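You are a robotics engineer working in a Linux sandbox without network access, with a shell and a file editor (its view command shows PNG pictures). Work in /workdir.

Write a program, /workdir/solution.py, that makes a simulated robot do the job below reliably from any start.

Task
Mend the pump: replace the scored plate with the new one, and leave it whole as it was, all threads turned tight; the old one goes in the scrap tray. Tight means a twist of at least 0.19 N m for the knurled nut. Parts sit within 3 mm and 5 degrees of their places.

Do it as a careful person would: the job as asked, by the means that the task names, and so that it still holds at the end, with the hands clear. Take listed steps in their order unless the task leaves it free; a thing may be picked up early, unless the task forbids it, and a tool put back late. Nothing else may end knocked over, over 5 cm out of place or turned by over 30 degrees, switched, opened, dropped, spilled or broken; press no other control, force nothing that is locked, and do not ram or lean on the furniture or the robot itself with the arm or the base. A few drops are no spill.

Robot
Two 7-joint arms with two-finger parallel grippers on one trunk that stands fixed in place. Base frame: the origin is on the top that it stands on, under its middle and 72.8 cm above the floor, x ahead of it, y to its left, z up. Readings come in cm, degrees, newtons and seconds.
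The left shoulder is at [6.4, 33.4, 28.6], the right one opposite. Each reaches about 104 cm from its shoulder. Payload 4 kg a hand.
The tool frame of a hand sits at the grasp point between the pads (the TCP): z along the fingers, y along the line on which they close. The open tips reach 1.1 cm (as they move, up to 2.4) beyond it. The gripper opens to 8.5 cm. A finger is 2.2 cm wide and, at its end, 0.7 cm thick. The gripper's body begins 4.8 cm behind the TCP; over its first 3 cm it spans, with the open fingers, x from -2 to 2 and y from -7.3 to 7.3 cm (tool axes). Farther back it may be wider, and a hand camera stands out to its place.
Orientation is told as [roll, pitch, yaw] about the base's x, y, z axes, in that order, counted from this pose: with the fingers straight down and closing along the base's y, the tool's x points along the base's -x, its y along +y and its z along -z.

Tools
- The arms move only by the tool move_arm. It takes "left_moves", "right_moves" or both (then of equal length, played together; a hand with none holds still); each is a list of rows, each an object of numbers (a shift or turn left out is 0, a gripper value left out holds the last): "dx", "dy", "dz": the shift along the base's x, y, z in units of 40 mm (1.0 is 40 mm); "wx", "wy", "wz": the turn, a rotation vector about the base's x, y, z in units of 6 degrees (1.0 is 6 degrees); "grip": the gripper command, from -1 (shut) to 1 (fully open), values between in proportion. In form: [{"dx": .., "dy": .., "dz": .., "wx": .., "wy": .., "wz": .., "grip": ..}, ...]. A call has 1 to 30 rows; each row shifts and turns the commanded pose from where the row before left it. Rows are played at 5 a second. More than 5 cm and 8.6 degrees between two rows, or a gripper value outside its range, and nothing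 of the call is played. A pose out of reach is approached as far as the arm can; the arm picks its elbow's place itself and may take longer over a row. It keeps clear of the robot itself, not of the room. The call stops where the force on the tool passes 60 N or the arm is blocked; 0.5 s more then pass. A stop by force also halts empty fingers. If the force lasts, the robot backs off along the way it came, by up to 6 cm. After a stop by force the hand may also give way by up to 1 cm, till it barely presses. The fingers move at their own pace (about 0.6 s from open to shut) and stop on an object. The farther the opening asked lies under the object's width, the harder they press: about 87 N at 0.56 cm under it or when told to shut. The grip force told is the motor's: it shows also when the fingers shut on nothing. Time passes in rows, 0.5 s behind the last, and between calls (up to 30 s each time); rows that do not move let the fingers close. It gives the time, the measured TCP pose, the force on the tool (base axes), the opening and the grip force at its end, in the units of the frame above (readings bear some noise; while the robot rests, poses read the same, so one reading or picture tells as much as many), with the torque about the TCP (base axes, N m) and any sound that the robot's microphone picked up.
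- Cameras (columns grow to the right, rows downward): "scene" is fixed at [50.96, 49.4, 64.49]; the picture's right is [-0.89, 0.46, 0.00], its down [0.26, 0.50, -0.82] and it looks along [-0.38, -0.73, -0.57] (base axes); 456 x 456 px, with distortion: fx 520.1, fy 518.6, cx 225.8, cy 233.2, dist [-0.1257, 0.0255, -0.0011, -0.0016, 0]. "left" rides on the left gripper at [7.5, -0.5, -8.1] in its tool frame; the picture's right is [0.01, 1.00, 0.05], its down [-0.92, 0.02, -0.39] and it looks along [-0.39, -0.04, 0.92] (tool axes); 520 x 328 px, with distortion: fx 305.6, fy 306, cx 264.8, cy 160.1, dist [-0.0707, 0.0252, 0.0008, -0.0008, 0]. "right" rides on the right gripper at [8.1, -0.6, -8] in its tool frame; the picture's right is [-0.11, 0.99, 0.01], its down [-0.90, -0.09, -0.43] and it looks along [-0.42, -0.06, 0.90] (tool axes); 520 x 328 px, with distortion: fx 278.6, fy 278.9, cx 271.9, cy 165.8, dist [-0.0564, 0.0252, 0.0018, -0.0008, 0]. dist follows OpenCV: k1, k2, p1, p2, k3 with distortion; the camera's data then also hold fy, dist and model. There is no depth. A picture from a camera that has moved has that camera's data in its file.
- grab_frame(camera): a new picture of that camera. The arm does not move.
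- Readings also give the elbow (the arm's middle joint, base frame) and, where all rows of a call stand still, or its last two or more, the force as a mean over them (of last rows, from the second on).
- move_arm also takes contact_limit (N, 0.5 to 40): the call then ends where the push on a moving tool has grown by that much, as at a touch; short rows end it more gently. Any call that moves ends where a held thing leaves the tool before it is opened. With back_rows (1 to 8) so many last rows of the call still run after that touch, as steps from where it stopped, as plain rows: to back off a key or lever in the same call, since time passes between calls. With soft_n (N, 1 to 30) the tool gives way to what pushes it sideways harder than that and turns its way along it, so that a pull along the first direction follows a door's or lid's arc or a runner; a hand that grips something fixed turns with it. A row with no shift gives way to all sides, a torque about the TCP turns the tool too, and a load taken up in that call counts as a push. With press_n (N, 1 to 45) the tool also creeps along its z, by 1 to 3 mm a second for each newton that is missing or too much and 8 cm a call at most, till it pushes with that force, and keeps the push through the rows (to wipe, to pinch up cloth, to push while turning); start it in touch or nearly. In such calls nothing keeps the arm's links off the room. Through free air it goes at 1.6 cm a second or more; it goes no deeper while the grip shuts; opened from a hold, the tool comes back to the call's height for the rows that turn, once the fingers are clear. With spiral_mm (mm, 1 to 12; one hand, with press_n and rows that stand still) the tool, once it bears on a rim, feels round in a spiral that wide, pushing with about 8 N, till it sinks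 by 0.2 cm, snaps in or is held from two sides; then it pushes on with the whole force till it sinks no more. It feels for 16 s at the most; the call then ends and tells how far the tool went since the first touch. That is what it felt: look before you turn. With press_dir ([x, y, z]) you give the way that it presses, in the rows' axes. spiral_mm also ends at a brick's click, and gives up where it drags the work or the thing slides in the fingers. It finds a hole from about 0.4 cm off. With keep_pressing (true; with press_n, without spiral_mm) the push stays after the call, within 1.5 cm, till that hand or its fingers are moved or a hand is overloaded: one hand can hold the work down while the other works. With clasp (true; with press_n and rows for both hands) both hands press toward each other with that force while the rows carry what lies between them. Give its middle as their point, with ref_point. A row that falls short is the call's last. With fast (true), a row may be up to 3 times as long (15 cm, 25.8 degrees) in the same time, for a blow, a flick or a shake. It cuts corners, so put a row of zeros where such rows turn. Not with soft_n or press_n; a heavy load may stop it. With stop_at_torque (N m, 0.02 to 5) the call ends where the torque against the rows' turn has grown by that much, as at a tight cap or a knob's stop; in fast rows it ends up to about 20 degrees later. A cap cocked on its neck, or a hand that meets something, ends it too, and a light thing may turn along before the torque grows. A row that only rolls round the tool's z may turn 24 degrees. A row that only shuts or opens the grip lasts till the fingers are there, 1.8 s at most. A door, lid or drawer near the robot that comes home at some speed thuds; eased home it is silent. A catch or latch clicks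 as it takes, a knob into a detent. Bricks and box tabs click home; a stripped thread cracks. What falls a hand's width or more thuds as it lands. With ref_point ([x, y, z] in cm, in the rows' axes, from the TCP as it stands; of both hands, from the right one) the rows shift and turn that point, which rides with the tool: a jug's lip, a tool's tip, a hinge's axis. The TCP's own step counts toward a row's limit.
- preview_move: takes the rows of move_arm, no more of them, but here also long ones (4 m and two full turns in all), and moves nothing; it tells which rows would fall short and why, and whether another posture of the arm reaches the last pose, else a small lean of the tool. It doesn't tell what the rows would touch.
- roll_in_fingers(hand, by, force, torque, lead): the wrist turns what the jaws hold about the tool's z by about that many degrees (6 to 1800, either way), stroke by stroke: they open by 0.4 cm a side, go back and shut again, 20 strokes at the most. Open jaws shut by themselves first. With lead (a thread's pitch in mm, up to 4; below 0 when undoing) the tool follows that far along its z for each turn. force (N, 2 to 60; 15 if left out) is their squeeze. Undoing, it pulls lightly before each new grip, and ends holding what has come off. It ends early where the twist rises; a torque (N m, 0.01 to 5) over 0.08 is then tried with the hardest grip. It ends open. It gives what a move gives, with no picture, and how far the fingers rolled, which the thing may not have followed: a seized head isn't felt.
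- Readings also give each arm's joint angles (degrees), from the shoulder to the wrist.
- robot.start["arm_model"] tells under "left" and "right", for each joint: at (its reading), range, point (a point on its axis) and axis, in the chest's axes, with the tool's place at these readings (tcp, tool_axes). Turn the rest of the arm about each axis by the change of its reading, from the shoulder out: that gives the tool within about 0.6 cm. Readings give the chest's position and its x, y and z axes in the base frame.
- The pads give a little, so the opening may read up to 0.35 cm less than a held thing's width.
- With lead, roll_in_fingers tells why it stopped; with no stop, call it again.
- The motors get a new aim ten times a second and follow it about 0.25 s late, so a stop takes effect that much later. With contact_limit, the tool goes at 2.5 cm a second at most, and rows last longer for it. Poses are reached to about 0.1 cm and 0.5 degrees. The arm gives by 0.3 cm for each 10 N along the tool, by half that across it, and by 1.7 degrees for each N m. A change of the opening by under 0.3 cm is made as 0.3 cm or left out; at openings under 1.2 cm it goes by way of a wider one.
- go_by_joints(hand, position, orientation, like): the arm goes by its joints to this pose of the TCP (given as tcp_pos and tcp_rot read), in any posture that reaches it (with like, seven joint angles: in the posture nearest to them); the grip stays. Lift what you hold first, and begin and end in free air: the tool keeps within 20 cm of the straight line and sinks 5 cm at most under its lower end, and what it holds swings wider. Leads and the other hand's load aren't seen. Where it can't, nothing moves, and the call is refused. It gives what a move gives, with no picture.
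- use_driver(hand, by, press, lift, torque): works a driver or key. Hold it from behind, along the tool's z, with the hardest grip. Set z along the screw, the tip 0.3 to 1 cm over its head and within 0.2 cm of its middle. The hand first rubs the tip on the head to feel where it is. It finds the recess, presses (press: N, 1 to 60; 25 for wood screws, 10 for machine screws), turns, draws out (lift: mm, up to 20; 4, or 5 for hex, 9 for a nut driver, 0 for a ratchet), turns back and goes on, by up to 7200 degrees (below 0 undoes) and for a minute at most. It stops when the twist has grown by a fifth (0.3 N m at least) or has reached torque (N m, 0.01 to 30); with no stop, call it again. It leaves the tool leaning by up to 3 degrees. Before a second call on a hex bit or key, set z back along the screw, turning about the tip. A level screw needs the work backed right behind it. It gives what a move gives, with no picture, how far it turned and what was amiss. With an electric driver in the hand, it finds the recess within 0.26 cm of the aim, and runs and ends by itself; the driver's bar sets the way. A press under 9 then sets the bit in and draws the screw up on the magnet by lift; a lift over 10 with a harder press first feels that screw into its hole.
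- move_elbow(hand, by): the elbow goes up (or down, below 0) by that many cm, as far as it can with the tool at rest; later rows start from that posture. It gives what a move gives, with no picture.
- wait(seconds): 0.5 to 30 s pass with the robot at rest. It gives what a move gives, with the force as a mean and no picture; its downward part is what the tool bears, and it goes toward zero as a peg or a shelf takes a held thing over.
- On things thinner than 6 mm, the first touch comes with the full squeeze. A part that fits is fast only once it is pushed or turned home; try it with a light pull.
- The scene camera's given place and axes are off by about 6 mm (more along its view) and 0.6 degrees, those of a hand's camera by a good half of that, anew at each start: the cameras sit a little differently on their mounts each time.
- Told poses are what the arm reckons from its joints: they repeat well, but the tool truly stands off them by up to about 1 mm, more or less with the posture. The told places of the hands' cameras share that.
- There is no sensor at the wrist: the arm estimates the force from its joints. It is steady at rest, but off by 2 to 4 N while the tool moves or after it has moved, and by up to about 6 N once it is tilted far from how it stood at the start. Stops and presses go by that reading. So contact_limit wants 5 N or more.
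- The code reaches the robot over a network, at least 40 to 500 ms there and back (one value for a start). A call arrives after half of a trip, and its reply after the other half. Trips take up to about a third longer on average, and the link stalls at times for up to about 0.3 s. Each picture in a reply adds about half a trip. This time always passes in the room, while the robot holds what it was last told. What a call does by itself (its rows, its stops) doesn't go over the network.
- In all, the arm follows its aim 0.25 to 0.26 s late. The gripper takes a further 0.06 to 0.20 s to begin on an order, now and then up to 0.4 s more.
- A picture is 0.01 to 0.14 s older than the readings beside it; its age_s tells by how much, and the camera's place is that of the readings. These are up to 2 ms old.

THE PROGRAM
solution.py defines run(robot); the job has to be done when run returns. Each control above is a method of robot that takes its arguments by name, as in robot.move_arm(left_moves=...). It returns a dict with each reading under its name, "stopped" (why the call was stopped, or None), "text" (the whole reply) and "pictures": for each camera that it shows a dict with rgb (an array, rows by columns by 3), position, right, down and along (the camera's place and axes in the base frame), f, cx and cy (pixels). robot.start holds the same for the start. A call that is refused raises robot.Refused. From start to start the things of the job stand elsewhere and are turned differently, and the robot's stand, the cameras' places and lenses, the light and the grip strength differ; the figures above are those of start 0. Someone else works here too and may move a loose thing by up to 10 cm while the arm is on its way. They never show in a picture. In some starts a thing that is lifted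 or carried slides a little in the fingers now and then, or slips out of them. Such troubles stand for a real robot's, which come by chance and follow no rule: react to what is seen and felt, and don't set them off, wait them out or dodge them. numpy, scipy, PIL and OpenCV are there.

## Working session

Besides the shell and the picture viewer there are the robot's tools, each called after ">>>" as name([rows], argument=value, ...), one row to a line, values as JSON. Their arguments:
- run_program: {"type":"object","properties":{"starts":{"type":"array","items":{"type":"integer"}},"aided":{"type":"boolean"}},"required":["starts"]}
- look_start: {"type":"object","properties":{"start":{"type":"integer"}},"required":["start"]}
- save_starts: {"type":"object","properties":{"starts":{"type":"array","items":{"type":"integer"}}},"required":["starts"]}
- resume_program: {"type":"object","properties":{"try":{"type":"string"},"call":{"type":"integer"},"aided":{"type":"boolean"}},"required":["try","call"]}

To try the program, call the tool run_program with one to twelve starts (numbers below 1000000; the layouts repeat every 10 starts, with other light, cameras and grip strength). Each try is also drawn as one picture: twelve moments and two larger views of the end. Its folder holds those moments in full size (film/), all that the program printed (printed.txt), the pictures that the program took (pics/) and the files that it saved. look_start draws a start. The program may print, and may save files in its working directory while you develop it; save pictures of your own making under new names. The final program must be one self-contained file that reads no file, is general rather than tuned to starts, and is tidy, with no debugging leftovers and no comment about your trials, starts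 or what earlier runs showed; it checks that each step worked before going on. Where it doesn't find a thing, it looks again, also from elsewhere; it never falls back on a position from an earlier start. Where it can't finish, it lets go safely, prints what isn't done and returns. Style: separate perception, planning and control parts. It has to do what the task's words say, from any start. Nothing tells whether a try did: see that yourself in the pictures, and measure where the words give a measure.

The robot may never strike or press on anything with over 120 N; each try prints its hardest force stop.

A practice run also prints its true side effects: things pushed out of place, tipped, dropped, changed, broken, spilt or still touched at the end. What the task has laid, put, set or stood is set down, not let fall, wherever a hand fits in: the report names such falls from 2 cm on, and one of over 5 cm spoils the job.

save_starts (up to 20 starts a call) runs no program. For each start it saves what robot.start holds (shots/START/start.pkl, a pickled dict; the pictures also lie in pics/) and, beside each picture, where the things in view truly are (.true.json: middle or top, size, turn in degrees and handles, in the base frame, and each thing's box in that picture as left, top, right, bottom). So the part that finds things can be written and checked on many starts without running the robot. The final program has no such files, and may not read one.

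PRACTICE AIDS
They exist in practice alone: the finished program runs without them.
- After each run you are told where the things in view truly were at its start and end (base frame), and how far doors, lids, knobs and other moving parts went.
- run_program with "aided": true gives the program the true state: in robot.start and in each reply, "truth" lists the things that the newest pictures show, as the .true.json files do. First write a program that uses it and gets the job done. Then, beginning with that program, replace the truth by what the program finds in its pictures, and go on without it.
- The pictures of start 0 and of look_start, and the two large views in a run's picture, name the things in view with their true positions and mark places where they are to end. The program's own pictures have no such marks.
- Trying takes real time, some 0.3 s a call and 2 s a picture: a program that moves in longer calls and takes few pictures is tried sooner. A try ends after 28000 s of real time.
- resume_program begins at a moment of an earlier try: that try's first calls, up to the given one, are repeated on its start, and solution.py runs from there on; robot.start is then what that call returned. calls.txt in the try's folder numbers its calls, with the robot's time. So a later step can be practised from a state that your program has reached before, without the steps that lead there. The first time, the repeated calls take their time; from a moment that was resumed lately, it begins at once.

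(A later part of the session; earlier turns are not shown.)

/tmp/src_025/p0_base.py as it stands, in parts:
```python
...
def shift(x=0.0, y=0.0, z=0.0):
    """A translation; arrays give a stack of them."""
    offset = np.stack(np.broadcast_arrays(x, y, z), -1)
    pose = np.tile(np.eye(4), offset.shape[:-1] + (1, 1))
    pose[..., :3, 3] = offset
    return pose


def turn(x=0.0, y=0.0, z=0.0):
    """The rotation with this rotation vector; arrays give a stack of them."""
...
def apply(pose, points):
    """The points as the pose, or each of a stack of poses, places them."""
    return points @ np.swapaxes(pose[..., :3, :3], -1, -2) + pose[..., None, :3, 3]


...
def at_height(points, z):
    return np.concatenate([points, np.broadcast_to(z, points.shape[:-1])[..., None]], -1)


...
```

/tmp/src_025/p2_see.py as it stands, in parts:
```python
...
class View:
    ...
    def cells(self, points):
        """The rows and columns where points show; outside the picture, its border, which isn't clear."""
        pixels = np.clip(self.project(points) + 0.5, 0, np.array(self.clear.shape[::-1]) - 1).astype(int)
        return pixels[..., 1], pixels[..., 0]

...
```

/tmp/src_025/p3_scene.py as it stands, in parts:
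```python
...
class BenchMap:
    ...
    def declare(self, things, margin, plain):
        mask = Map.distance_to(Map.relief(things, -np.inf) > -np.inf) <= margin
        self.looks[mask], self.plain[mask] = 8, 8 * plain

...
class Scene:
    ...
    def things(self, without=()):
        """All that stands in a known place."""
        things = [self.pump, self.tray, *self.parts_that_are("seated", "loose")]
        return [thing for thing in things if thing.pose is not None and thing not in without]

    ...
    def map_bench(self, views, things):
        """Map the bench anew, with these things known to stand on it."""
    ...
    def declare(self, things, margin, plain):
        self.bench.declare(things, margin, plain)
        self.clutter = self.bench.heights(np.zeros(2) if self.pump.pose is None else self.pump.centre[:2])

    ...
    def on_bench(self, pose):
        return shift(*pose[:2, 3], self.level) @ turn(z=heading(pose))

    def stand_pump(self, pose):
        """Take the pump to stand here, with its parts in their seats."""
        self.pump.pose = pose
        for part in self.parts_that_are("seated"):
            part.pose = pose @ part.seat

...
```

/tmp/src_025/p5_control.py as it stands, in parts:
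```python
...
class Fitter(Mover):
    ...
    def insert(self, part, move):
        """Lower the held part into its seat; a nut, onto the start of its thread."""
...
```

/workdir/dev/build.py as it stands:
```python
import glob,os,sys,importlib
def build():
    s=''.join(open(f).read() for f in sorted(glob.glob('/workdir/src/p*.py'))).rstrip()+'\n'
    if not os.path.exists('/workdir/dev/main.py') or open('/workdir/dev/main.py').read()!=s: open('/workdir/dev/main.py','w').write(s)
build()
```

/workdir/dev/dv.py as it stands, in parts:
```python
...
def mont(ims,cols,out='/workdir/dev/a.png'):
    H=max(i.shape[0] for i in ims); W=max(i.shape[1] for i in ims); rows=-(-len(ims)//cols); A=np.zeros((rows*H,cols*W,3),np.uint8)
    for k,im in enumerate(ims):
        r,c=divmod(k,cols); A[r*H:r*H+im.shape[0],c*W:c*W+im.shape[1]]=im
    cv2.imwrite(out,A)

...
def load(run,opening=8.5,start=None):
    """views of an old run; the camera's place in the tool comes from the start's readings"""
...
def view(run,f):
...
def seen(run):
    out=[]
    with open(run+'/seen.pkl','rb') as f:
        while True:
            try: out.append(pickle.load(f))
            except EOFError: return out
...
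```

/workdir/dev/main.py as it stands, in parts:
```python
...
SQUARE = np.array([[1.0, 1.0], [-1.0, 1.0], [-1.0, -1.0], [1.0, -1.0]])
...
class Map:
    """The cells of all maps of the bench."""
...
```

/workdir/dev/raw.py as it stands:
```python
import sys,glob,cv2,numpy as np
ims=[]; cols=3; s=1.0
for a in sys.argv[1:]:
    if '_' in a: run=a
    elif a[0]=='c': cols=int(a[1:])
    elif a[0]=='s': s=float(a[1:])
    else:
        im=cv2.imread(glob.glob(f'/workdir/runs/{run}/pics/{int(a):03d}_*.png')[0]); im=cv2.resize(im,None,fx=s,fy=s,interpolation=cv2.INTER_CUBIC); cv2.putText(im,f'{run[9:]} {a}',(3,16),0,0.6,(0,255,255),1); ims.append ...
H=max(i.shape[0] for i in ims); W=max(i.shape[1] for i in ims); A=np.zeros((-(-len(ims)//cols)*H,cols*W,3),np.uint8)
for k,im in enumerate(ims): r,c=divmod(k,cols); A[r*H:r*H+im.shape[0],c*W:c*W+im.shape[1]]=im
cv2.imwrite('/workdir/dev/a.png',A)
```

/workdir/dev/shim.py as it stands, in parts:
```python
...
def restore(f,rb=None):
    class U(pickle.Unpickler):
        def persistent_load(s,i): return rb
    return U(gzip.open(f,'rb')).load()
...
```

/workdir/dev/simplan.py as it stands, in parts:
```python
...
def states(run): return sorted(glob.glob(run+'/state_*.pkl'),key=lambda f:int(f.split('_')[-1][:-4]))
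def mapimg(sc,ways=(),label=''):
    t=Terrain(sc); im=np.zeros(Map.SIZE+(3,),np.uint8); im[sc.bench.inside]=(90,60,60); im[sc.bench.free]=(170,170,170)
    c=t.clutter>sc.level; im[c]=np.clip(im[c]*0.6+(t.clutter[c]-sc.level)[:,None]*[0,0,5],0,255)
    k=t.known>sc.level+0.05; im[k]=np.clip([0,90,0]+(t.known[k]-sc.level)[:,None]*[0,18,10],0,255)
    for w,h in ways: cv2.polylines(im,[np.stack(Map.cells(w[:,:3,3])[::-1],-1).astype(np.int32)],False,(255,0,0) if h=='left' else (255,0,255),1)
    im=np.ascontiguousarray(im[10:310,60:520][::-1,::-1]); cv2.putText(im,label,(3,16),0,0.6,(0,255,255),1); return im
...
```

View /workdir/dev/a.png

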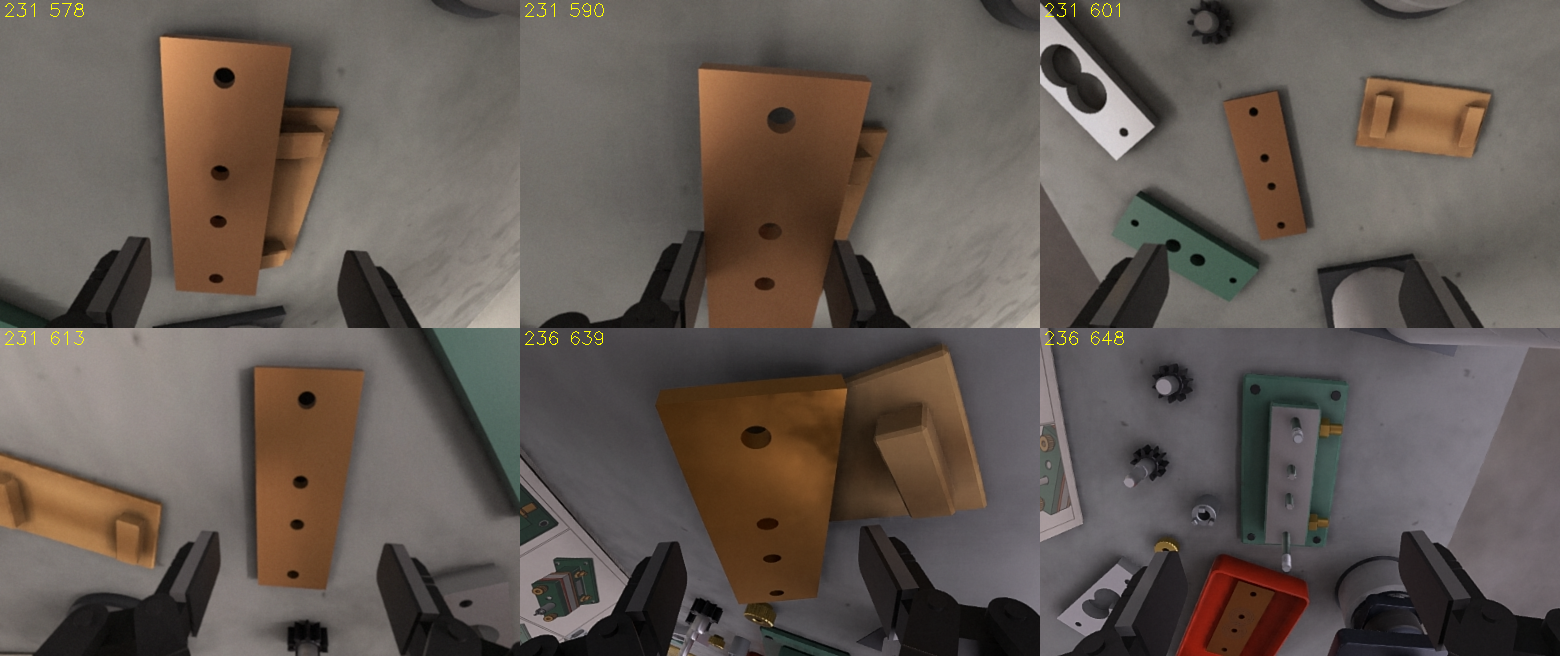

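```bash
cd /workdir; f=runs/025_start233/log.txt; for r in "115_ 119_" "219_ 227_" "705_ 714_" "788_ 806_"; do set -- $r; a=$(grep -n "^ *$1" $f | head -1 | cut -d: -f1); b=$(grep -n "^ *$2" $f | head -1 | cut -d: -f1); echo "== $r $a $b"; [ -n "$a" ] && [ -n "$b" ] && sed -n "${a},${b}p" $f | sed 's/  */ /g' | cut -c1-165; done; sed -n 75,135p $f | sed 's/  */ /g' | cut -c1-150
```

```text
== 115_ 119_  92
== 219_ 227_ 172 
== 705_ 714_ 724 735
 705_right.png locate second nut 4 1.5 | 0.63 (29.51,26.40,1.19 h55.7 t180.0) ERR [0.01 0. 0.05] yaw 3.7 truetilt 180 10s
 plan move second nut bench Move(403,right,bench,(30.14,50.27,0.98 h-124.3 t90.0)) 4.6s
 pick second nut Move(403,right,bench,(30.14,50.27,0.98 h-124.3 t90.0))
 close_on second nut (0.65,0.65,-0.80 h45.0 t30.0)
 #652 1725.8 r move_elbow {'by': 15} [27.97 25.7 11.08] [ 0. -0.2 -0.3] F [-2. 1. -2.] Mz -0.1 w 8.53 0.1 q [ 61 55 -20 59 17 69 100] ['right hand out of reach, appr
 #654 1733.0 r 30 [30.14 25.73 7.77] [ 0. -29.5 131.1] F [-2. -1. -3.] Mz 0.07 w 8.53 0.1 q [ 61 53 13 76 -49 56 -73] 
 #655 1734.5 r 3 [30.13 25.73 5.46] [ 0. -29.4 131.3] F [-1. 1. -1.] Mz 0.17 w 8.53 0.1 q [ 60 55 12 76 -50 54 -71] 
 #656 1736.0 r 2 [30.16 25.7 5.46] [ 0. -29.5 131.2] F [-2. 1. -1.] Mz 0.06 w 5.05 0.0 q [ 60 55 12 76 -50 54 -71] 
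 711_right.png spot second nut True 0.50/0.57/0.50x6 loose (29.53,26.39,1.20 h11.3 t179.9) ERR [ 0.03 -0.01 0.06] yaw 4.3 truetilt 180 0.1s
 #658 1737.7 r 2 [30.11 25.74 5.5 ] [ 0.2 -30. 131.2] F [-2. 2. -1.] Mz 0.16 w 5.05 0.0 q [ 60 55 12 76 -50 55 -70] 
 #659 1740.2 r 9 {'contact_limit': 9} [30.1 25.62 2.05] [ -0.2 -29.9 131.4] F [-4. 0. 2.] Mz 0.06 w 5.05 0.2 q [ 60 58 11 77 -53 52 -66] 
 714_right.png spot second nut True 0.46/0.49/0.43x6 loose (29.57,26.36,1.22 h160.7 t179.8) ERR [ 0.06 -0.04 0.08] yaw 3.7 truetilt 180 0.1s
== 788_ 806_ 824 850
 788_right.png spot_held seal plate True 0.78/0.79/0.79x2 held (20.97,28.43,10.77 h-109.7 t0.1) ERR [-0.03 -0.07 0.02] yaw 0.3 truetilt 0 0.0s
 plan move seal plate bench Move(38,right,bench,(38.00,-9.00,-0.28 h-154.7 t0.0)) 0.1s
 put seal plate Move(38,right,bench,(38.00,-9.00,-0.28 h-154.7 t0.0))
 set_down seal plate Move(38,right,bench,(38.00,-9.00,-0.28 h-154.7 t0.0))
 #735 1886.6 r 30 [36.66 -8.97 3.68] [ 0. -0.1 -152.8] F [-3. 0. 0.] Mz 0.01 w 5.21 19.7 q [ 34 36 -5 117 6 27 -17] 
 #736 1887.8 r 2 [38.03 -8.98 3.36] [ 0. -0.1 -154.3] F [-1. 0. -2.] Mz -0.01 w 5.21 20.1 q [ 33 37 -5 115 6 28 -17] 
 793_right.png spot_held seal plate True 0.83/0.83/0.83x2 held (37.94,-9.03,1.25 h-154.2 t0.1) ERR [-0.06 -0.03 0. ] yaw -0.2 truetilt 0 0.0s
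 #738 1890.4 r 7 {'contact_limit': 9} [38.15 -8.96 2.13] [ -0.3 0.5 -154.7] F [-1. -0. 0.] Mz -0.08 w 5.21 20.0 q [ 33 39 -4 116 6 25 -17] STOP stopped in row 7 (rig
 #739 1892.0 r 3 {'contact_limit': 9} [38.12 -8.97 2.12] [ -0.3 0.7 -154.8] F [-2. -0. 0.] Mz -0.04 w 5.21 19.7 q [ 33 39 -4 116 6 25 -17] STOP stopped in row 3 (rig
 #740 1894.0 r 2 [38.12 -8.97 2.12] [ -0.3 0.7 -154.8] F [-1. -0. -0.] Mz -0.05 w 7.63 0.0 q [ 33 39 -4 116 6 25 -17] 
 #741 1895.6 r 4 [38.04 -8.95 5.64] [ -0.3 0.7 -154.8] F [-1. -1. -2.] Mz -0.16 w 7.63 0.0 q [ 33 34 -5 115 6 30 -17] 
 798_right.png spot seal plate True 0.84/0.84/0.84x1 loose (38.10,-9.00,-0.03 h-154.8 t1.6) ERR [-0. -0. 0.03] yaw 0.2 truetilt 2 0.0s
STEP #742 t=1896 real=2714,336MB take_off idler gear
 plan move idler gear bench Move(26,right,bench,(14.00,7.00,-0.28 h-91.7 t0.0)) 0.1s
 pick idler gear Move(26,right,bench,(14.00,7.00,-0.28 h-91.7 t0.0))
 close_on idler gear (0.00,0.00,4.05 h0.0 t180.0)
 #744 1900.7 r 17 [20.53 27.01 11.23] [ 0. -0.2 -107. ] F [-2. -1. -0.] Mz -0.12 w 7.63 0.0 q [ 69 53 -16 61 14 68 -11] 
 #745 1902.3 r 2 [20.56 26.99 11.28] [ 0. -0.1 -106.5] F [-2. -2. -0.] Mz -0.1 w 3.97 0.7 q [ 69 53 -16 61 14 68 -11] 
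 802_right.png match_pump 0.09 (13.59,35.53,-0.31 h-136.2 t0.0) 1.4s
 802_right.png spot_pump False 0.08/0.09/0.09x16 (20.98,28.38,-0.28 h-109.7 t0.0) ERR [-0.02 -0.02 0.01] yaw 0.3 truetilt 0 1.7s
MISHAP #746 the pump isn't where it was
 recover
 look_at_pump
 look_at [20.98 28.38 4.01] 28 None
 #748 1908.1 r 11 [25.55 29.48 20.96] [ 0.1 0. 179.8] F [-2. -1. -0.] Mz -0.16 w 3.97 0.1 q [ 72 54 0 38 0 88 -73] 
 #749 1909.7 r 2 [25.56 29.49 21. ] [ 0. 0.1 179.9] F [-2. -1. -0.] Mz -0.16 w 8.53 0.1 q [ 72 54 0 38 0 88 -73] 
 806_right.png match_pump 0.09 (17.11,34.20,-0.32 h-128.6 t0.0) 1.2s
 #75 201.8 l 9 [13.74 4.6 17.07] [ 25.4 -12.3 87.2] F [-0. 2. -0.] Mz 0.26 w 8.53 0.1 q [ 24 37 -54 108 9 68 9] 
 look_at [ 5.22 12.41 0.72] 30 22.83
 #77 204.8 l move_elbow {'by': 15} [13.69 4.54 17.05] [ 25.4 -12.2 87.2] F [-0. 2. -0.] Mz 0.19 w 8.53 0.0 q [ 25 36 -51 108 8 68 11] ['left hand out 
 #79 209.1 l 16 [16.12 18.59 16.38] [ -2.1 -27.4 -149.1] F [-0. -1. -2.] Mz 0.25 w 8.53 0.0 q [ -1 11 -23 136 -20 54 -38] 
 101_left.png locate new plate 4 22 | 0.20 (2.12,16.35,-0.15 h-142.8 t2.8) ERR [-3.29 3.65 -0.14] yaw 0.2 truetilt 6 46s
 look_at [ 2.11 16.35 0.16] 21 None
 #82 249.4 l 30 [ 8.94 25.65 30.02] [ 0.3 -28.2 75. ] F [ 0. -0. -1.] Mz -0.08 w 8.53 0.1 q [115 -11 19 124 7 94 7] 
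 #83 256.2 l 30 [-9.42 16.65 11.24] [ 11.4 -36.2 -18.8] F [-0. 1. -1.] Mz 0.07 w 8.53 0.0 q [148 34 -9 118 21 65 23] 
 107_left.png locate new plate 1 1.5 | 0.27 (0.85,18.86,-0.28 h15.6 t0.0) ERR [-4.55 6.16 -0.27] yaw -21.4 truetilt 6 | 0.22 (5.04,20.00,-0.28 h-164.2
 look_at [ 2.11 16.35 0.16] 21 -218.16
 #86 264.8 l 9 [-6.61 19.46 21.23] [ 8.7 -8.7 -45.7] F [-1. 0. -2.] Mz -0.15 w 8.53 0.1 q [128 -2 -16 129 8 63 77] 
 look_at [ 2.11 16.35 0.16] 21 -103.16
 #89 272.4 l 30 [14.02 7.85 24.88] [ 16.5 -22.9 116.5] F [ 0. 0. -0.] Mz 0.26 w 8.53 0.2 q [ 81 17 32 108 -19 85 18] 
 #90 274.6 l 7 [14.02 7.88 17.83] [ 16.5 -22.8 116.5] F [-1. -0. -1.] Mz 0.17 w 8.53 0.0 q [ 78 24 30 114 -22 74 24] 
 look_at [ 2.11 16.35 0.16] 21 11.84
 #92 277.0 l move_elbow {'by': 15} [14.02 7.87 17.83] [ 16.5 -22.9 116.5] F [-2. 0. -1.] Mz 0.03 w 8.53 0.1 q [ 66 22 13 114 -18 71 17] ['left hand ou
 #94 280.3 l 11 [15.81 18.13 18.41] [ -7.1 -24.2 -163.3] F [-1. 2. -2.] Mz 0.35 w 8.53 0.1 q [ 60 10 31 131 -18 65 -32] 
 119_left.png locate new plate 4 1.5 | 0.28 (2.25,17.82,-0.29 h16.2 t0.0) ERR [-3.15 5.12 -0.29] yaw -20.8 truetilt 6 14s
 look_at [77.55 96.14 0.72] 30 None
 #96 295.6 l move_elbow {'by': 15} [15.84 18.12 18.4 ] [ -7.1 -24.3 -163.4] F [-1. 1. -2.] Mz 0.35 w 8.53 0.1 q [ 60 10 31 130 -18 65 -32] ['left hand
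 #98 303.5 l 30 [61.69 82.4 21.02] [ 30.6 7.9 -64.9] F [-0. 0. -2.] Mz -0.24 w 8.53 0.2 q [-18 51 54 69 -60 52 -36] 
 #99 305.1 l 4 [64.11 90.76 21.09] [ 34.3 8.7 -57.4] F [-1. -2. -3.] Mz -0.15 w 8.53 0.0 q [-25 60 56 52 -62 54 -47] 
 125_left.png locate new plate 1 22 0s
 look_at [77.55 96.14 0.72] 30 -73.57
 #101 308.2 l move_elbow {'by': 15} [64.19 90.75 21.23] [ 34.5 8.7 -57.5] F [-0. -0. -1.] Mz -0.07 w 8.53 0.0 q [-39 53 16 52 -19 42 -65] ['left hand 
 #103 314.5 l 26 [70.08 81.05 19.7 ] [-31.2 -17. 109.5] F [ 0. -2. 0.] Mz 0.08 w 8.53 0.1 q [-43 53 -20 57 34 40 91] 
 look_at [77.55 96.14 0.72] 30 41.43
 #106 322.3 l 27 [64.1 90.85 20.97] [ 34.3 8.3 -57.1] F [-2. 0. -2.] Mz -0.14 w 8.53 0.0 q [-39 53 16 51 -19 42 -66] 
 look_at [77.55 96.14 0.72] 30 156.43
 #109 325.1 l 6 [62.52 88.96 19.33] [ 34.6 -8.6 -32.6] F [-2. 1. 1.] Mz -0.22 w 8.53 0.1 q [-35 51 21 62 -27 36 -89] 
 136_left.png locate new plate 4 22 0s
 look_at [-1.04 16.88 0.73] 30 None
 #112 332.9 l 30 [52.35 23.77 31.66] [ 6.5 15.5 -179.8] F [-1. -0. 0.] Mz 0.23 w 8.53 0.1 q [ -5 12 -16 94 0 58 -10] 
 #113 339.7 l 30 [ 1.08 13.59 32.01] [-5.3 -2.6 50. ] F [-1. 0. -2.] Mz 0.08 w 8.53 0.1 q [ 35 -27 -45 115 -13 82 54] 
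 #114 344.8 l 21 [-8.79 18.32 19.08] [ 6.4 -10.6 -30.9] F [-1. -0. -2.] Mz 0.0 w 8.53 0.1 q [ 30 -17 -98 127 -8 58 88] 
 142_left.png locate new plate 1 22 | 0.44 (-3.05,18.44,7.02 h-142.3 t92.4) ERR [-8.4 6.04 6.71] yaw 0.7 truetilt 6 | 0.43 (1.50,16.92,4.43 h-8.2 t49.
 look_at [-1.04 16.88 0.73] 30 -228.58
 #116 356.7 l move_elbow {'by': 15} [-8.77 18.32 19.08] [ 6.3 -10.5 -30.8] F [-1. 0. -2.] Mz 0.03 w 8.53 0.1 q [ 14 -8 -121 128 2 57 74] ['left hand o
 #118 358.4 l 3 [-8.32 19.27 19.19] [ 8.7 -8.9 -45.5] F [-1. 0. -2.] Mz 0.11 w 8.53 0.1 q [ 15 -6 -123 129 4 57 84] 
 look_at [-1.04 16.88 0.73] 30 -113.58
 #120 360.0 l move_elbow {'by': 15} [-8.32 19.25 19.19] [ 8.7 -8.9 -45.4] F [-1. -0. -2.] Mz 0.11 w 8.53 0.0 q [ 15 -6 -123 129 4 57 84] ['left hand o
 #122 364.2 l 16 [-10.72 17.35 18.26] [-28. -1.7 60.7] F [-0. 0. -1.] Mz 0.19 w 8.53 0.1 q [ 34 -33 -103 123 -7 60 -12] 
 look_at [-1.04 16.88 0.73] 30 1.42
 #124 367.7 l move_elbow {'by': 15} [-10.69 17.42 18.23] [-28. -1.7 60.6] F [-1. 1. -1.] Mz 0.02 w 8.53 0.1 q [ -6 -15 -161 124 19 61 -47] ['left hand
 #126 374.7 l 30 [23.53 23.39 16.97] [-10.5 -28.7 148.9] F [-2. -1. 0.] Mz -0.12 w 8.53 0.0 q [ -6 40 -68 118 29 81 -46] 
 #127 376.7 l 6 [18.4 17.5 16.44] [ 0.3 -37.3 179.9] F [-0. 0. 0.] Mz 0.24 w 8.53 0.0 q [-18 43 -66 120 12 67 -58] 
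 157_left.png locate new plate 4 22 | 0.27 (2.01,17.78,0.64 h17.0 t15.5) ERR [-3.4 5. 0.64] yaw -20.0 truetilt 6 45s
 look_at [ 8.93 20.25 0.72] 30 None
 #129 409.5 l move_elbow {'by': 15} [18.28 17.51 16.43] [ 0.3 -37.3 179.8] F [-1. -1. 2.] Mz 0.12 w 8.53 0.0 q [ 6 27 -27 121 -9 67 -28] ['left hand o
 #131 411.8 l 6 [16.58 21.76 19.06] [ -3.2 -12.1 -164.5] F [-0. -1. 1.] Mz 0.17 w 8.53 0.1 q [ 6 -3 -25 135 -9 58 -40] 
 162_left.png locate new plate 1 22 | 0.44 (4.56,18.79,3.82 h18.1 t22.7) ERR [-0.95 6.06 3.8 ] yaw -18.9 truetilt 6 | 0.35 (8.32,20.21,3.84 h9.1 t41.7
 look_at [ 8.93 20.25 0.72] 30 -192.06
 #134 432.9 l 30 [-5.3 21.21 27.49] [ 5.3 -23.8 -6.2] F [-1. -1. -1.] Mz 0.13 w 8.53 0.1 q [ 48 -8 -91 117 5 83 45] 
 #135 435.3 l 8 [-6.43 21.17 20.29] [ 6.9 -24. -16.7] F [-0. -0. 0.] Mz 0.08 w 8.53 0.0 q [ 31 -20 -105 125 -2 67 62] 
 look_at [ 8.93 20.25 0.72] 30 -77.06
 #137 437.4 l move_elbow {'by': 15} [-6.43 21.16 20.3 ] [ 6.8 -24. -16.7] F [-1. -1. 0.] Mz 0.09 w 8.53 0.0 q [ 20 -14 -122 125 4 67 52] ['left hand o
 #139 444.5 l 30 [30.7 20.07 18.67] [27.7 -2.2 58.5] F [-1. 0. 0.] Mz 0.13 w 8.53 0.0 q [-14 56 -82 103 37 96 39] 
 #140 446.9 l 8 [18.52 24.82 17.62] [ 31.3 16.7 109.6] F [-2. -1. -1.] Mz 0.23 w 8.53 0.1 q [-65 56 -96 134 23 62 25] 
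 look_at [ 8.93 20.25 0.72] 30 37.94
 #142 450.4 l move_elbow {'by': 15} [18.58 24.84 17.62] [ 31.4 16.7 109.5] F [-2. -1. -2.] Mz 0.31 w 8.53 0.1 q [-56 22 -58 134 -8 58 77] 
 #144 454.7 l 16 [16.27 22.64 19.24] [ -6. -10.5 -149.6] F [-1. -2. -0.] Mz 0.12 w 8.53 0.0 q [-15 -6 -42 136 -10 60 -50] 
```

View /workdir/runs/025_start233/film.png

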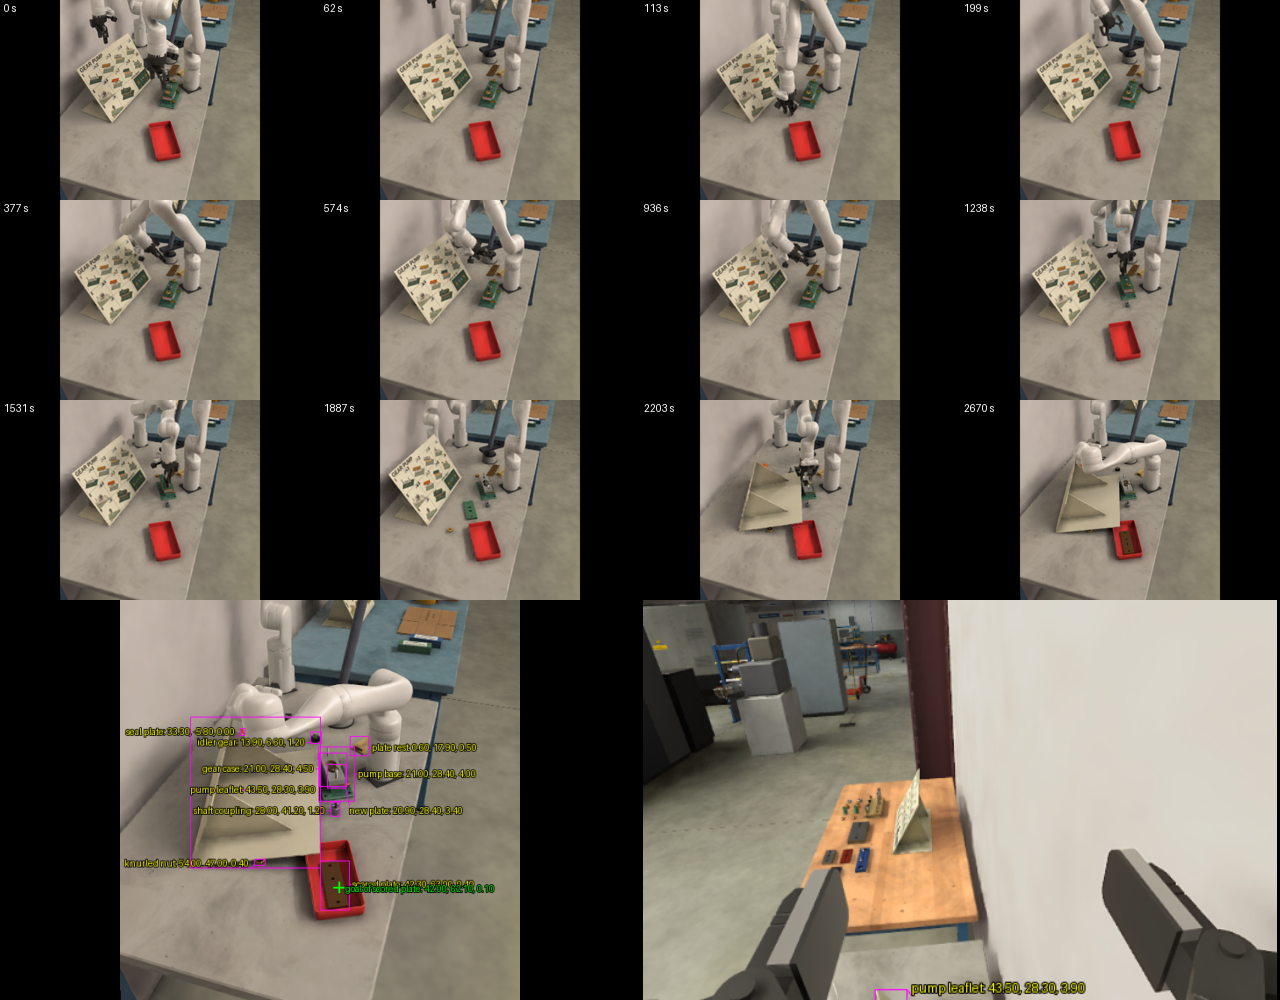

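```bash
cd /workdir; cat dev/dv.py; ls runs/025_start233/state*; grep -n "locate new\|sightings" runs/025_start233/log.txt | sed 's/  */ /g' | cut -c1-200; python dev/raw.py 025_start233 $(ls runs/025_start233/pics/*.pk | sed 's/.*\///; s/_.*//' | sort -n | awk '$1>=85 && $1<=119' | head -9)
```

```text
import sys; sys.path.insert(0,'/workdir/dev')
import build, main as M, numpy as np, cv2, json, glob, time, os
from main import *
from types import SimpleNamespace as NS
np.set_printoptions(precision=3,suppress=True,linewidth=170)
def pic(f):
    c=json.load(open(f[:-4]+'.json')); c['rgb']=cv2.imread(f)[...,::-1].copy(); return c
def truth(f):
    try: return json.load(open(f[:-4]+'.true.json')) or []
    except FileNotFoundError: return []
def tpose(t,h=None):
    return shift(*t['centre'][:2],t['centre'][2]-(h or t['size'][2])/2)@turn(z=t['yaw'])
def draw(view,items,around=(),sc=2,label=''):
    im=cv2.resize(view.picture['rgb'][...,::-1],None,fx=sc,fy=sc,interpolation=cv2.INTER_CUBIC).copy()
    cs,_=cv2.findContours(view.clear,cv2.RETR_LIST,cv2.CHAIN_APPROX_SIMPLE); cv2.drawContours(im,[(c*sc).astype(np.int32) for c in cs],-1,(255,128,0),1)
    for shape,pose in items:
        e=view.edges_of(shape,pose,[t for t in around if t.shape is not shape])
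        if not len(e): continue
        p=view.project(apply(pose,e)); o=view.edge_offsets(p,1.5)
        for (u,v),d in zip(p[:,0],o): cv2.circle(im,(int((u+.5)*sc*16-8),int((v+.5)*sc*16-8)),12,(0,255,0) if abs(d)<0.8 else (0,0,255),-1,cv2.LINE_AA,4)
    cv2.putText(im,label,(3,16),0,0.6,(0,255,255),1); return im
def crop(im,view,shape,pose,sc=2,size=480):
    p=view.project(apply(pose,shape.corners))*sc; c=(p.min(0)+p.max(0))/2; r=int(min(400,(p.max(0)-p.min(0)).max()/2*1.2+5))
    return cv2.resize(cv2.getRectSubPix(im,(2*r,2*r),tuple(map(float,np.clip(c,0,np.array(im.shape[1::-1])-1)))),(size,size),interpolation=cv2.INTER_AREA)
def mont(ims,cols,out='/workdir/dev/a.png'):
    H=max(i.shape[0] for i in ims); W=max(i.shape[1] for i in ims); rows=-(-len(ims)//cols); A=np.zeros((rows*H,cols*W,3),np.uint8)
    for k,im in enumerate(ims):
        r,c=divmod(k,cols); A[r*H:r*H+im.shape[0],c*W:c*W+im.shape[1]]=im
    cv2.imwrite(out,A)

import pickle
def Rof(rpy): return Rotation.from_euler('xyz',rpy,degrees=True).as_matrix()@np.diag([-1.,1,-1])
def load(run,opening=8.5,start=None):
    """views of an old run; the camera's place in the tool comes from the start's readings"""
    fs=sorted(glob.glob(run+'/pics/*.png')); out=[]
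    st=pickle.load(open(f'shots/{start}/start.pkl','rb')) if start is not None else None
    for cam in ('left','right','scene'):
        ps=[(f,pic(f)) for f in fs if cam in f.split('/')[-1]]
        if not ps: continue
        W=white_of([p for f,p in ps])
        if cam!='scene':
            if st: X=inverse(View(st['pictures'][cam],W).pose)@frame(Rof(st[cam+'_tcp_rot']),st[cam+'_tcp_pos'])
            else: c=View(ps[0][1],W).pose; X=inverse(c)@frame(Rof([0,0,0]),c[:3,3]+[8,0,-8.3])
        for f,p in ps:
            v=View(p,W) if cam=='scene' else View(p,W,tool=View(p,W).pose@X,opening=opening); v.f=f; v.cam=cam; out.append(v)
    return sorted(out,key=lambda v:v.f)

import shim
def view(run,f):
    if isinstance(f,int): f=glob.glob(f'{run}/pics/{f:03d}_*.png')[0]
    elif '/' not in f: f=f'{run}/pics/{f}'
    if os.path.exists(f[:-4]+'.pk'):
        w,c,t,o=pickle.load(open(f[:-4]+'.pk','rb'))
        if w is None:
            cam=f[:-4].split('_')[-1]; w=white_of([View(pic(g),None,c,*pickle.load(open(g[:-4]+'.pk','rb'))[2:]) for g in sorted(glob.glob(f'{run}/pics/*_{cam}.png')) if os.path.exists(g[:-4]+'.pk')][:4])
        v=View(pic(f),w,c,t,o); v.tool=t
    else: v=View(pic(f)); v.white=white_of([v])
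    v.f=f; return v
def seen(run):
    out=[]
    with open(run+'/seen.pkl','rb') as f:
        while True:
            try: out.append(pickle.load(f))
            except EOFError: return out
def T(f,name): return [t for t in truth(f) if t['name']==name and 'centre' in t]

def scene_at(run,n,name=None):
    """the scene as it was after picture n was used"""
    e=[x for x in seen(run) if int(x[0].split('_')[0])<=n and (name is None or x[1]==name or int(x[0].split('_')[0])<n)][-1]
    return scene_of(e)
def scene_of(e):
    sc=Scene(); sc.resize(e[3]); sc.tray.shape=tray_shape(20,12)
    for p in sc.parts.values(): p.state='lost'
    for nm,pose,st in e[4]:
        t=sc.parts.get(nm) or (sc.pump if nm=='pump' else sc.tray); t.pose=pose
        if st: t.state=st
    sc.level=sc.pump.pose[2,3]
    return sc
def show(items,cols=2,sc_=1.5):
    ims=[]
    for run,n in items:
        run='runs/'+run; sc=scene_at(run,n); v=view(run,n); th=sc.things([sc.tray])+sc.parts_that_are('held')
        ims.append(draw(v,[(t.shape,t.pose) for t in th],th,sc=sc_,label=f'{run[5:]} {n}'))
    mont(ims,cols)
runs/025_start233/state_0.pkl
runs/025_start233/state_1007.pkl
runs/025_start233/state_1040.pkl
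runs/025_start233/state_1065.pkl
runs/025_start233/state_1159.pkl
runs/025_start233/state_29.pkl
runs/025_start233/state_313.pkl
runs/025_start233/state_360.pkl
runs/025_start233/state_380.pkl
runs/025_start233/state_502.pkl
runs/025_start233/state_697.pkl
runs/025_start233/state_719.pkl
runs/025_start233/state_742.pkl
runs/025_start233/state_878.pkl
runs/025_start233/state_903.pkl
runs/025_start233/state_975.pkl
24: sightings ['(21.98,36.59,-0.00 h-140.4 t1.1)'] 6.0s
64: sightings ['(5.22,12.41,0.72 h37.1 t4.6)', '(77.55,96.14,0.72 h41.6 t2.4)', '(-1.04,16.88,0.73 h10.3 t2.0)', '(8.93,20.25,0.72 h130.8 t1.6)', '(90.62,73.33,0.72 h41.1 t0.6)'] 3.3s
67: 084_left.png locate new plate 1 22 | 0.43 (9.42,20.37,3.96 h7.4 t39.0) ERR [3.83 7.65 3.9 ] yaw -29.6 truetilt 6 13s
79: 101_left.png locate new plate 4 22 | 0.20 (2.12,16.35,-0.15 h-142.8 t2.8) ERR [-3.29 3.65 -0.14] yaw 0.2 truetilt 6 46s
83: 107_left.png locate new plate 1 1.5 | 0.27 (0.85,18.86,-0.28 h15.6 t0.0) ERR [-4.55 6.16 -0.27] yaw -21.4 truetilt 6 | 0.22 (5.04,20.00,-0.28 h-164.2 t0.0) ERR [-0.36 7.3 -0.27] yaw -21.2 truetilt
92: 119_left.png locate new plate 4 1.5 | 0.28 (2.25,17.82,-0.29 h16.2 t0.0) ERR [-3.15 5.12 -0.29] yaw -20.8 truetilt 6 14s
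97: 125_left.png locate new plate 1 22 0s
105: 136_left.png locate new plate 4 22 0s
110: 142_left.png locate new plate 1 22 | 0.44 (-3.05,18.44,7.02 h-142.3 t92.4) ERR [-8.4 6.04 6.71] yaw 0.7 truetilt 6 | 0.43 (1.50,16.92,4.43 h-8.2 t49.1) ERR [-3.74 4.06 4.33] yaw -45.2 truetilt 6 
121: 157_left.png locate new plate 4 22 | 0.27 (2.01,17.78,0.64 h17.0 t15.5) ERR [-3.4 5. 0.64] yaw -20.0 truetilt 6 45s
125: 162_left.png locate new plate 1 22 | 0.44 (4.56,18.79,3.82 h18.1 t22.7) ERR [-0.95 6.06 3.8 ] yaw -18.9 truetilt 6 | 0.35 (8.32,20.21,3.84 h9.1 t41.7) ERR [2.72 7.48 3.77] yaw -27.9 truetilt 6 | 
136: 176_left.png locate new plate 4 22 | 0.28 (1.09,18.30,3.79 h10.3 t41.8) ERR [-4.51 5.56 3.72] yaw -26.7 truetilt 6 | 0.25 (1.92,17.69,-0.28 h16.3 t0.0) ERR [-3.48 4.99 -0.28] yaw -20.7 truetilt 6
141: 182_left.png locate new plate 1 1.5 | 0.25 (-2.21,21.31,7.06 h-58.3 t90.0) ERR [-7.57 8.3 6.76] yaw 84.7 truetilt 6 | 0.25 (-0.55,16.15,4.98 h109.7 t21.1) ERR [-5.95 3.34 4.97] yaw 72.7 truetilt 
151: 195_left.png locate new plate 4 1.5 | 0.29 (0.74,18.44,4.20 h-174.5 t44.3) ERR [-4.47 5.83 4.12] yaw -31.5 truetilt 6 | 0.27 (1.76,19.06,-0.28 h16.0 t0.0) ERR [-3.64 6.36 -0.27] yaw -21.0 truetil
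155: 200_left.png locate new plate 1 1.5 | 0.43 (3.46,19.33,3.52 h22.3 t25.9) ERR [-2.07 6.61 3.49] yaw -14.7 truetilt 6 | 0.42 (6.82,21.59,6.99 h148.4 t93.3) ERR [1.28 9.17 6.67] yaw -68.6 truetilt 6
168: 215_left.png locate new plate 4 1.5 | 0.26 (2.13,17.92,1.04 h18.1 t13.8) ERR [-3.32 5.16 1.04] yaw -18.9 truetilt 6 | 0.22 (7.44,19.41,5.33 h38.5 t57.0) ERR [1.99 6.46 5.19] yaw 1.5 truetilt 6 14
172: 219_left.png locate new plate 1 22 | 0.47 (3.72,18.44,2.92 h17.7 t21.0) ERR [-1.79 5.71 2.9 ] yaw -19.3 truetilt 6 | 0.28 (7.67,19.52,4.34 h-166.0 t44.5) ERR [2.05 6.83 4.25] yaw -23.0 truetilt 6
180: 230_left.png locate new plate 4 22 | 0.27 (-0.99,18.05,-0.29 h16.7 t0.0) ERR [-6.39 5.35 -0.28] yaw -20.3 truetilt 6 | 0.23 (8.18,19.79,6.02 h56.7 t66.9) ERR [2.77 6.81 5.84] yaw 19.7 truetilt 6 
185: 236_left.png locate new plate 1 1.5 | 0.45 (-1.37,19.40,6.86 h124.9 t65.2) ERR [-6.57 6.51 6.68] yaw 87.9 truetilt 6 4s
193: 247_left.png locate new plate 4 1.5 | 0.28 (2.19,17.78,-0.28 h16.5 t0.0) ERR [-3.21 5.08 -0.28] yaw -20.5 truetilt 6 | 0.24 (0.16,19.26,3.89 h-177.7 t41.0) ERR [-5.06 6.65 3.82] yaw -34.7 truetil
197: 251_left.png locate new plate 1 1.5 | 0.52 (9.69,19.45,4.26 h-168.1 t41.1) ERR [4.1 6.7 4.19] yaw -25.1 truetilt 6 | 0.38 (2.85,18.47,2.02 h19.9 t18.0) ERR [-2.64 5.74 2.01] yaw -17.1 truetilt 6 
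209: 266_left.png locate new plate 4 1.5 | 0.24 (3.88,19.22,2.93 h-165.6 t19.3) ERR [-1.62 6.48 2.92] yaw -22.6 truetilt 6 | 0.22 (7.74,19.91,5.85 h24.7 t61.0) ERR [2.29 6.95 5.7 ] yaw -12.3 truetilt 
213: 270_left.png locate new plate 1 1.5 | 0.42 (5.74,19.79,3.14 h-165.1 t13.7) ERR [0.27 7.07 3.14] yaw -22.1 truetilt 6 4s
225: 285_left.png locate new plate 4 1.5 | 0.23 (-1.02,18.17,-0.27 h15.5 t0.0) ERR [-6.42 5.47 -0.27] yaw -21.5 truetilt 6 | 0.21 (6.57,18.67,0.07 h129.2 t9.7) ERR [1.16 5.92 0.07] yaw -87.8 truetilt 
230: 291_left.png locate new plate 1 22 | 0.39 (-0.86,19.85,4.03 h-170.0 t37.4) ERR [-6.13 7.28 3.98] yaw -27.0 truetilt 6 | 0.28 (5.69,12.68,-0.28 h30.7 t0.0) ERR [ 0.29 -0.02 -0.27] yaw -6.3 truetil
239: 302_left.png locate new plate 4 22 | 0.32 (1.74,19.07,-0.28 h16.1 t0.0) ERR [-3.66 6.37 -0.27] yaw -20.9 truetilt 6 | 0.22 (-0.74,13.81,-0.28 h119.4 t0.0) ERR [-6.14 1.11 -0.27] yaw 82.4 truetilt
243: 307_left.png locate new plate 1 1.5 | 0.56 (0.81,18.85,3.67 h-161.8 t40.9) ERR [-4.79 6.09 3.6 ] yaw -18.8 truetilt 6 | 0.22 (5.92,21.81,6.35 h52.3 t90.0) ERR [0.56 8.8 6.05] yaw 15.3 truetilt 6 
253: 319_left.png locate new plate 4 1.5 | 0.27 (2.08,17.80,1.08 h18.0 t19.0) ERR [-3.35 5.01 1.06] yaw -19.0 truetilt 6 12s
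258: 325_left.png locate new plate 1 1.5 0s
268: 337_left.png locate new plate 4 1.5 0s
272: 341_left.png locate new plate 1 22 | 0.49 (9.59,12.47,9.34 h-5.7 t86.4) ERR [ 3.96 -0.42 9.06] yaw -42.7 truetilt 6 | 0.43 (11.29,10.83,5.87 h131.8 t64.4) ERR [ 5.63 -1.8 5.7 ] yaw -85.2 truetilt
281: 353_left.png locate new plate 4 22 | 0.28 (10.18,9.21,4.95 h-94.2 t59.1) ERR [ 4.62 -3.28 4.81] yaw 48.8 truetilt 6 32s
285: 357_left.png locate new plate 1 1.5 | 0.76 (5.55,12.69,0.24 h36.6 t6.5) ERR [ 0.17 -0.04 0.24] yaw -0.4 truetilt 6 1s
```

View /workdir/dev/a.png

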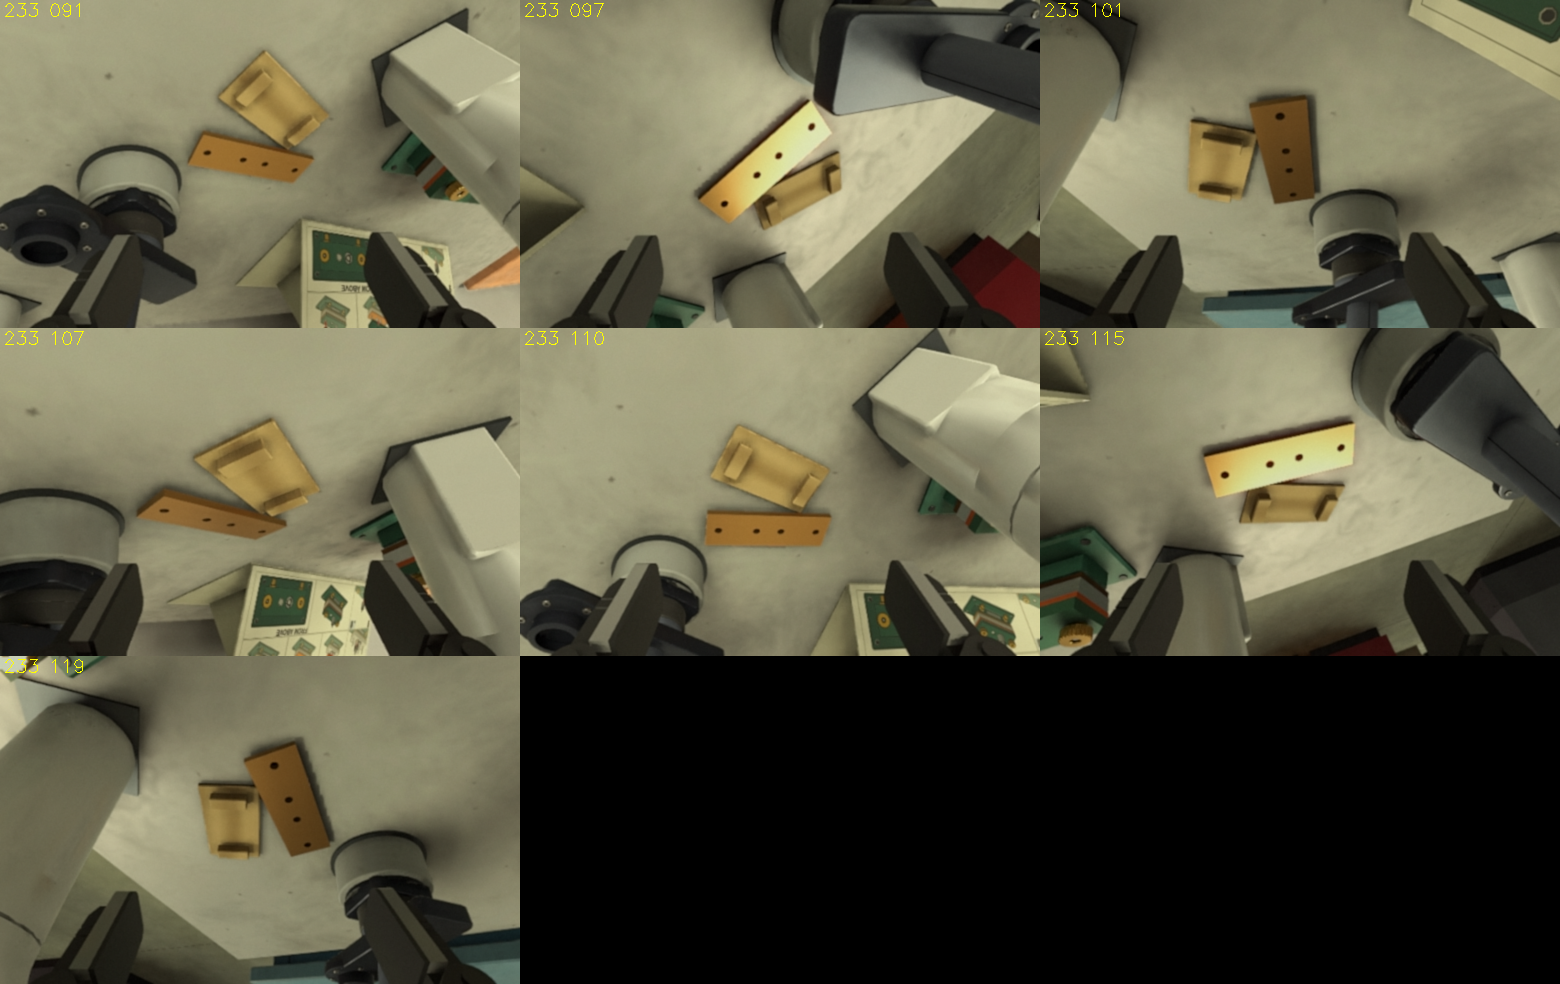

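```bash
cd /workdir; cat > dev/early.py <<'E'
"""the map right after find_pump, with the true leaflet"""
import sys; sys.path.insert(0,'/workdir/dev')
from dv import *
from simplan import states,mapimg
def leaflet(run):
    for f in sorted(glob.glob(run+'/pics/*.true.json'),key=lambda f:int(f.split('/')[-1].split('_')[0])):
        for t in json.load(open(f)):
            if t['name']=='pump leaflet': return t
def early(run):
    S=states(run); rep=shim.restore(S[1]); late=shim.restore(S[2]); sc=rep.scene
    e=seen(run); n=int([l for l in open(run+'/log.txt') if 'match_pump' in l][0].split('_')[0])
    sc.stand_pump(sc.on_bench(late.scene.pump.pose)); sc.map_bench(rep.overviews+[view(run,n)],sc.things()); return rep,late
def withleaf(sc,t,label):
    im=mapimg(sc,label=label)
    if t:
        c=apply(shift(*t['centre'])@turn(z=t['yaw']),at_height(SQUARE*t['size'][:2]/2,0.0)); i,j=Map.cells(c)
        cv2.polylines(im,[np.stack([519-j,309-i],-1).astype(np.int32)],True,(255,255,0),1)
    return im
if __name__=='__main__':
    ims=[]
    for r in sys.argv[1:]:
        run='runs/'+r; rep,late=early(run); t=leaflet(run); late.scene.declare([],0,True)
        ims+=[withleaf(rep.scene,t,r),withleaf(late.scene,t,'late')]
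    mont(ims,4)
E
python dev/early.py 025_start233 023_start213 025_start232 025_start236 025_start239 025_start237
```

```text
(no output)
```

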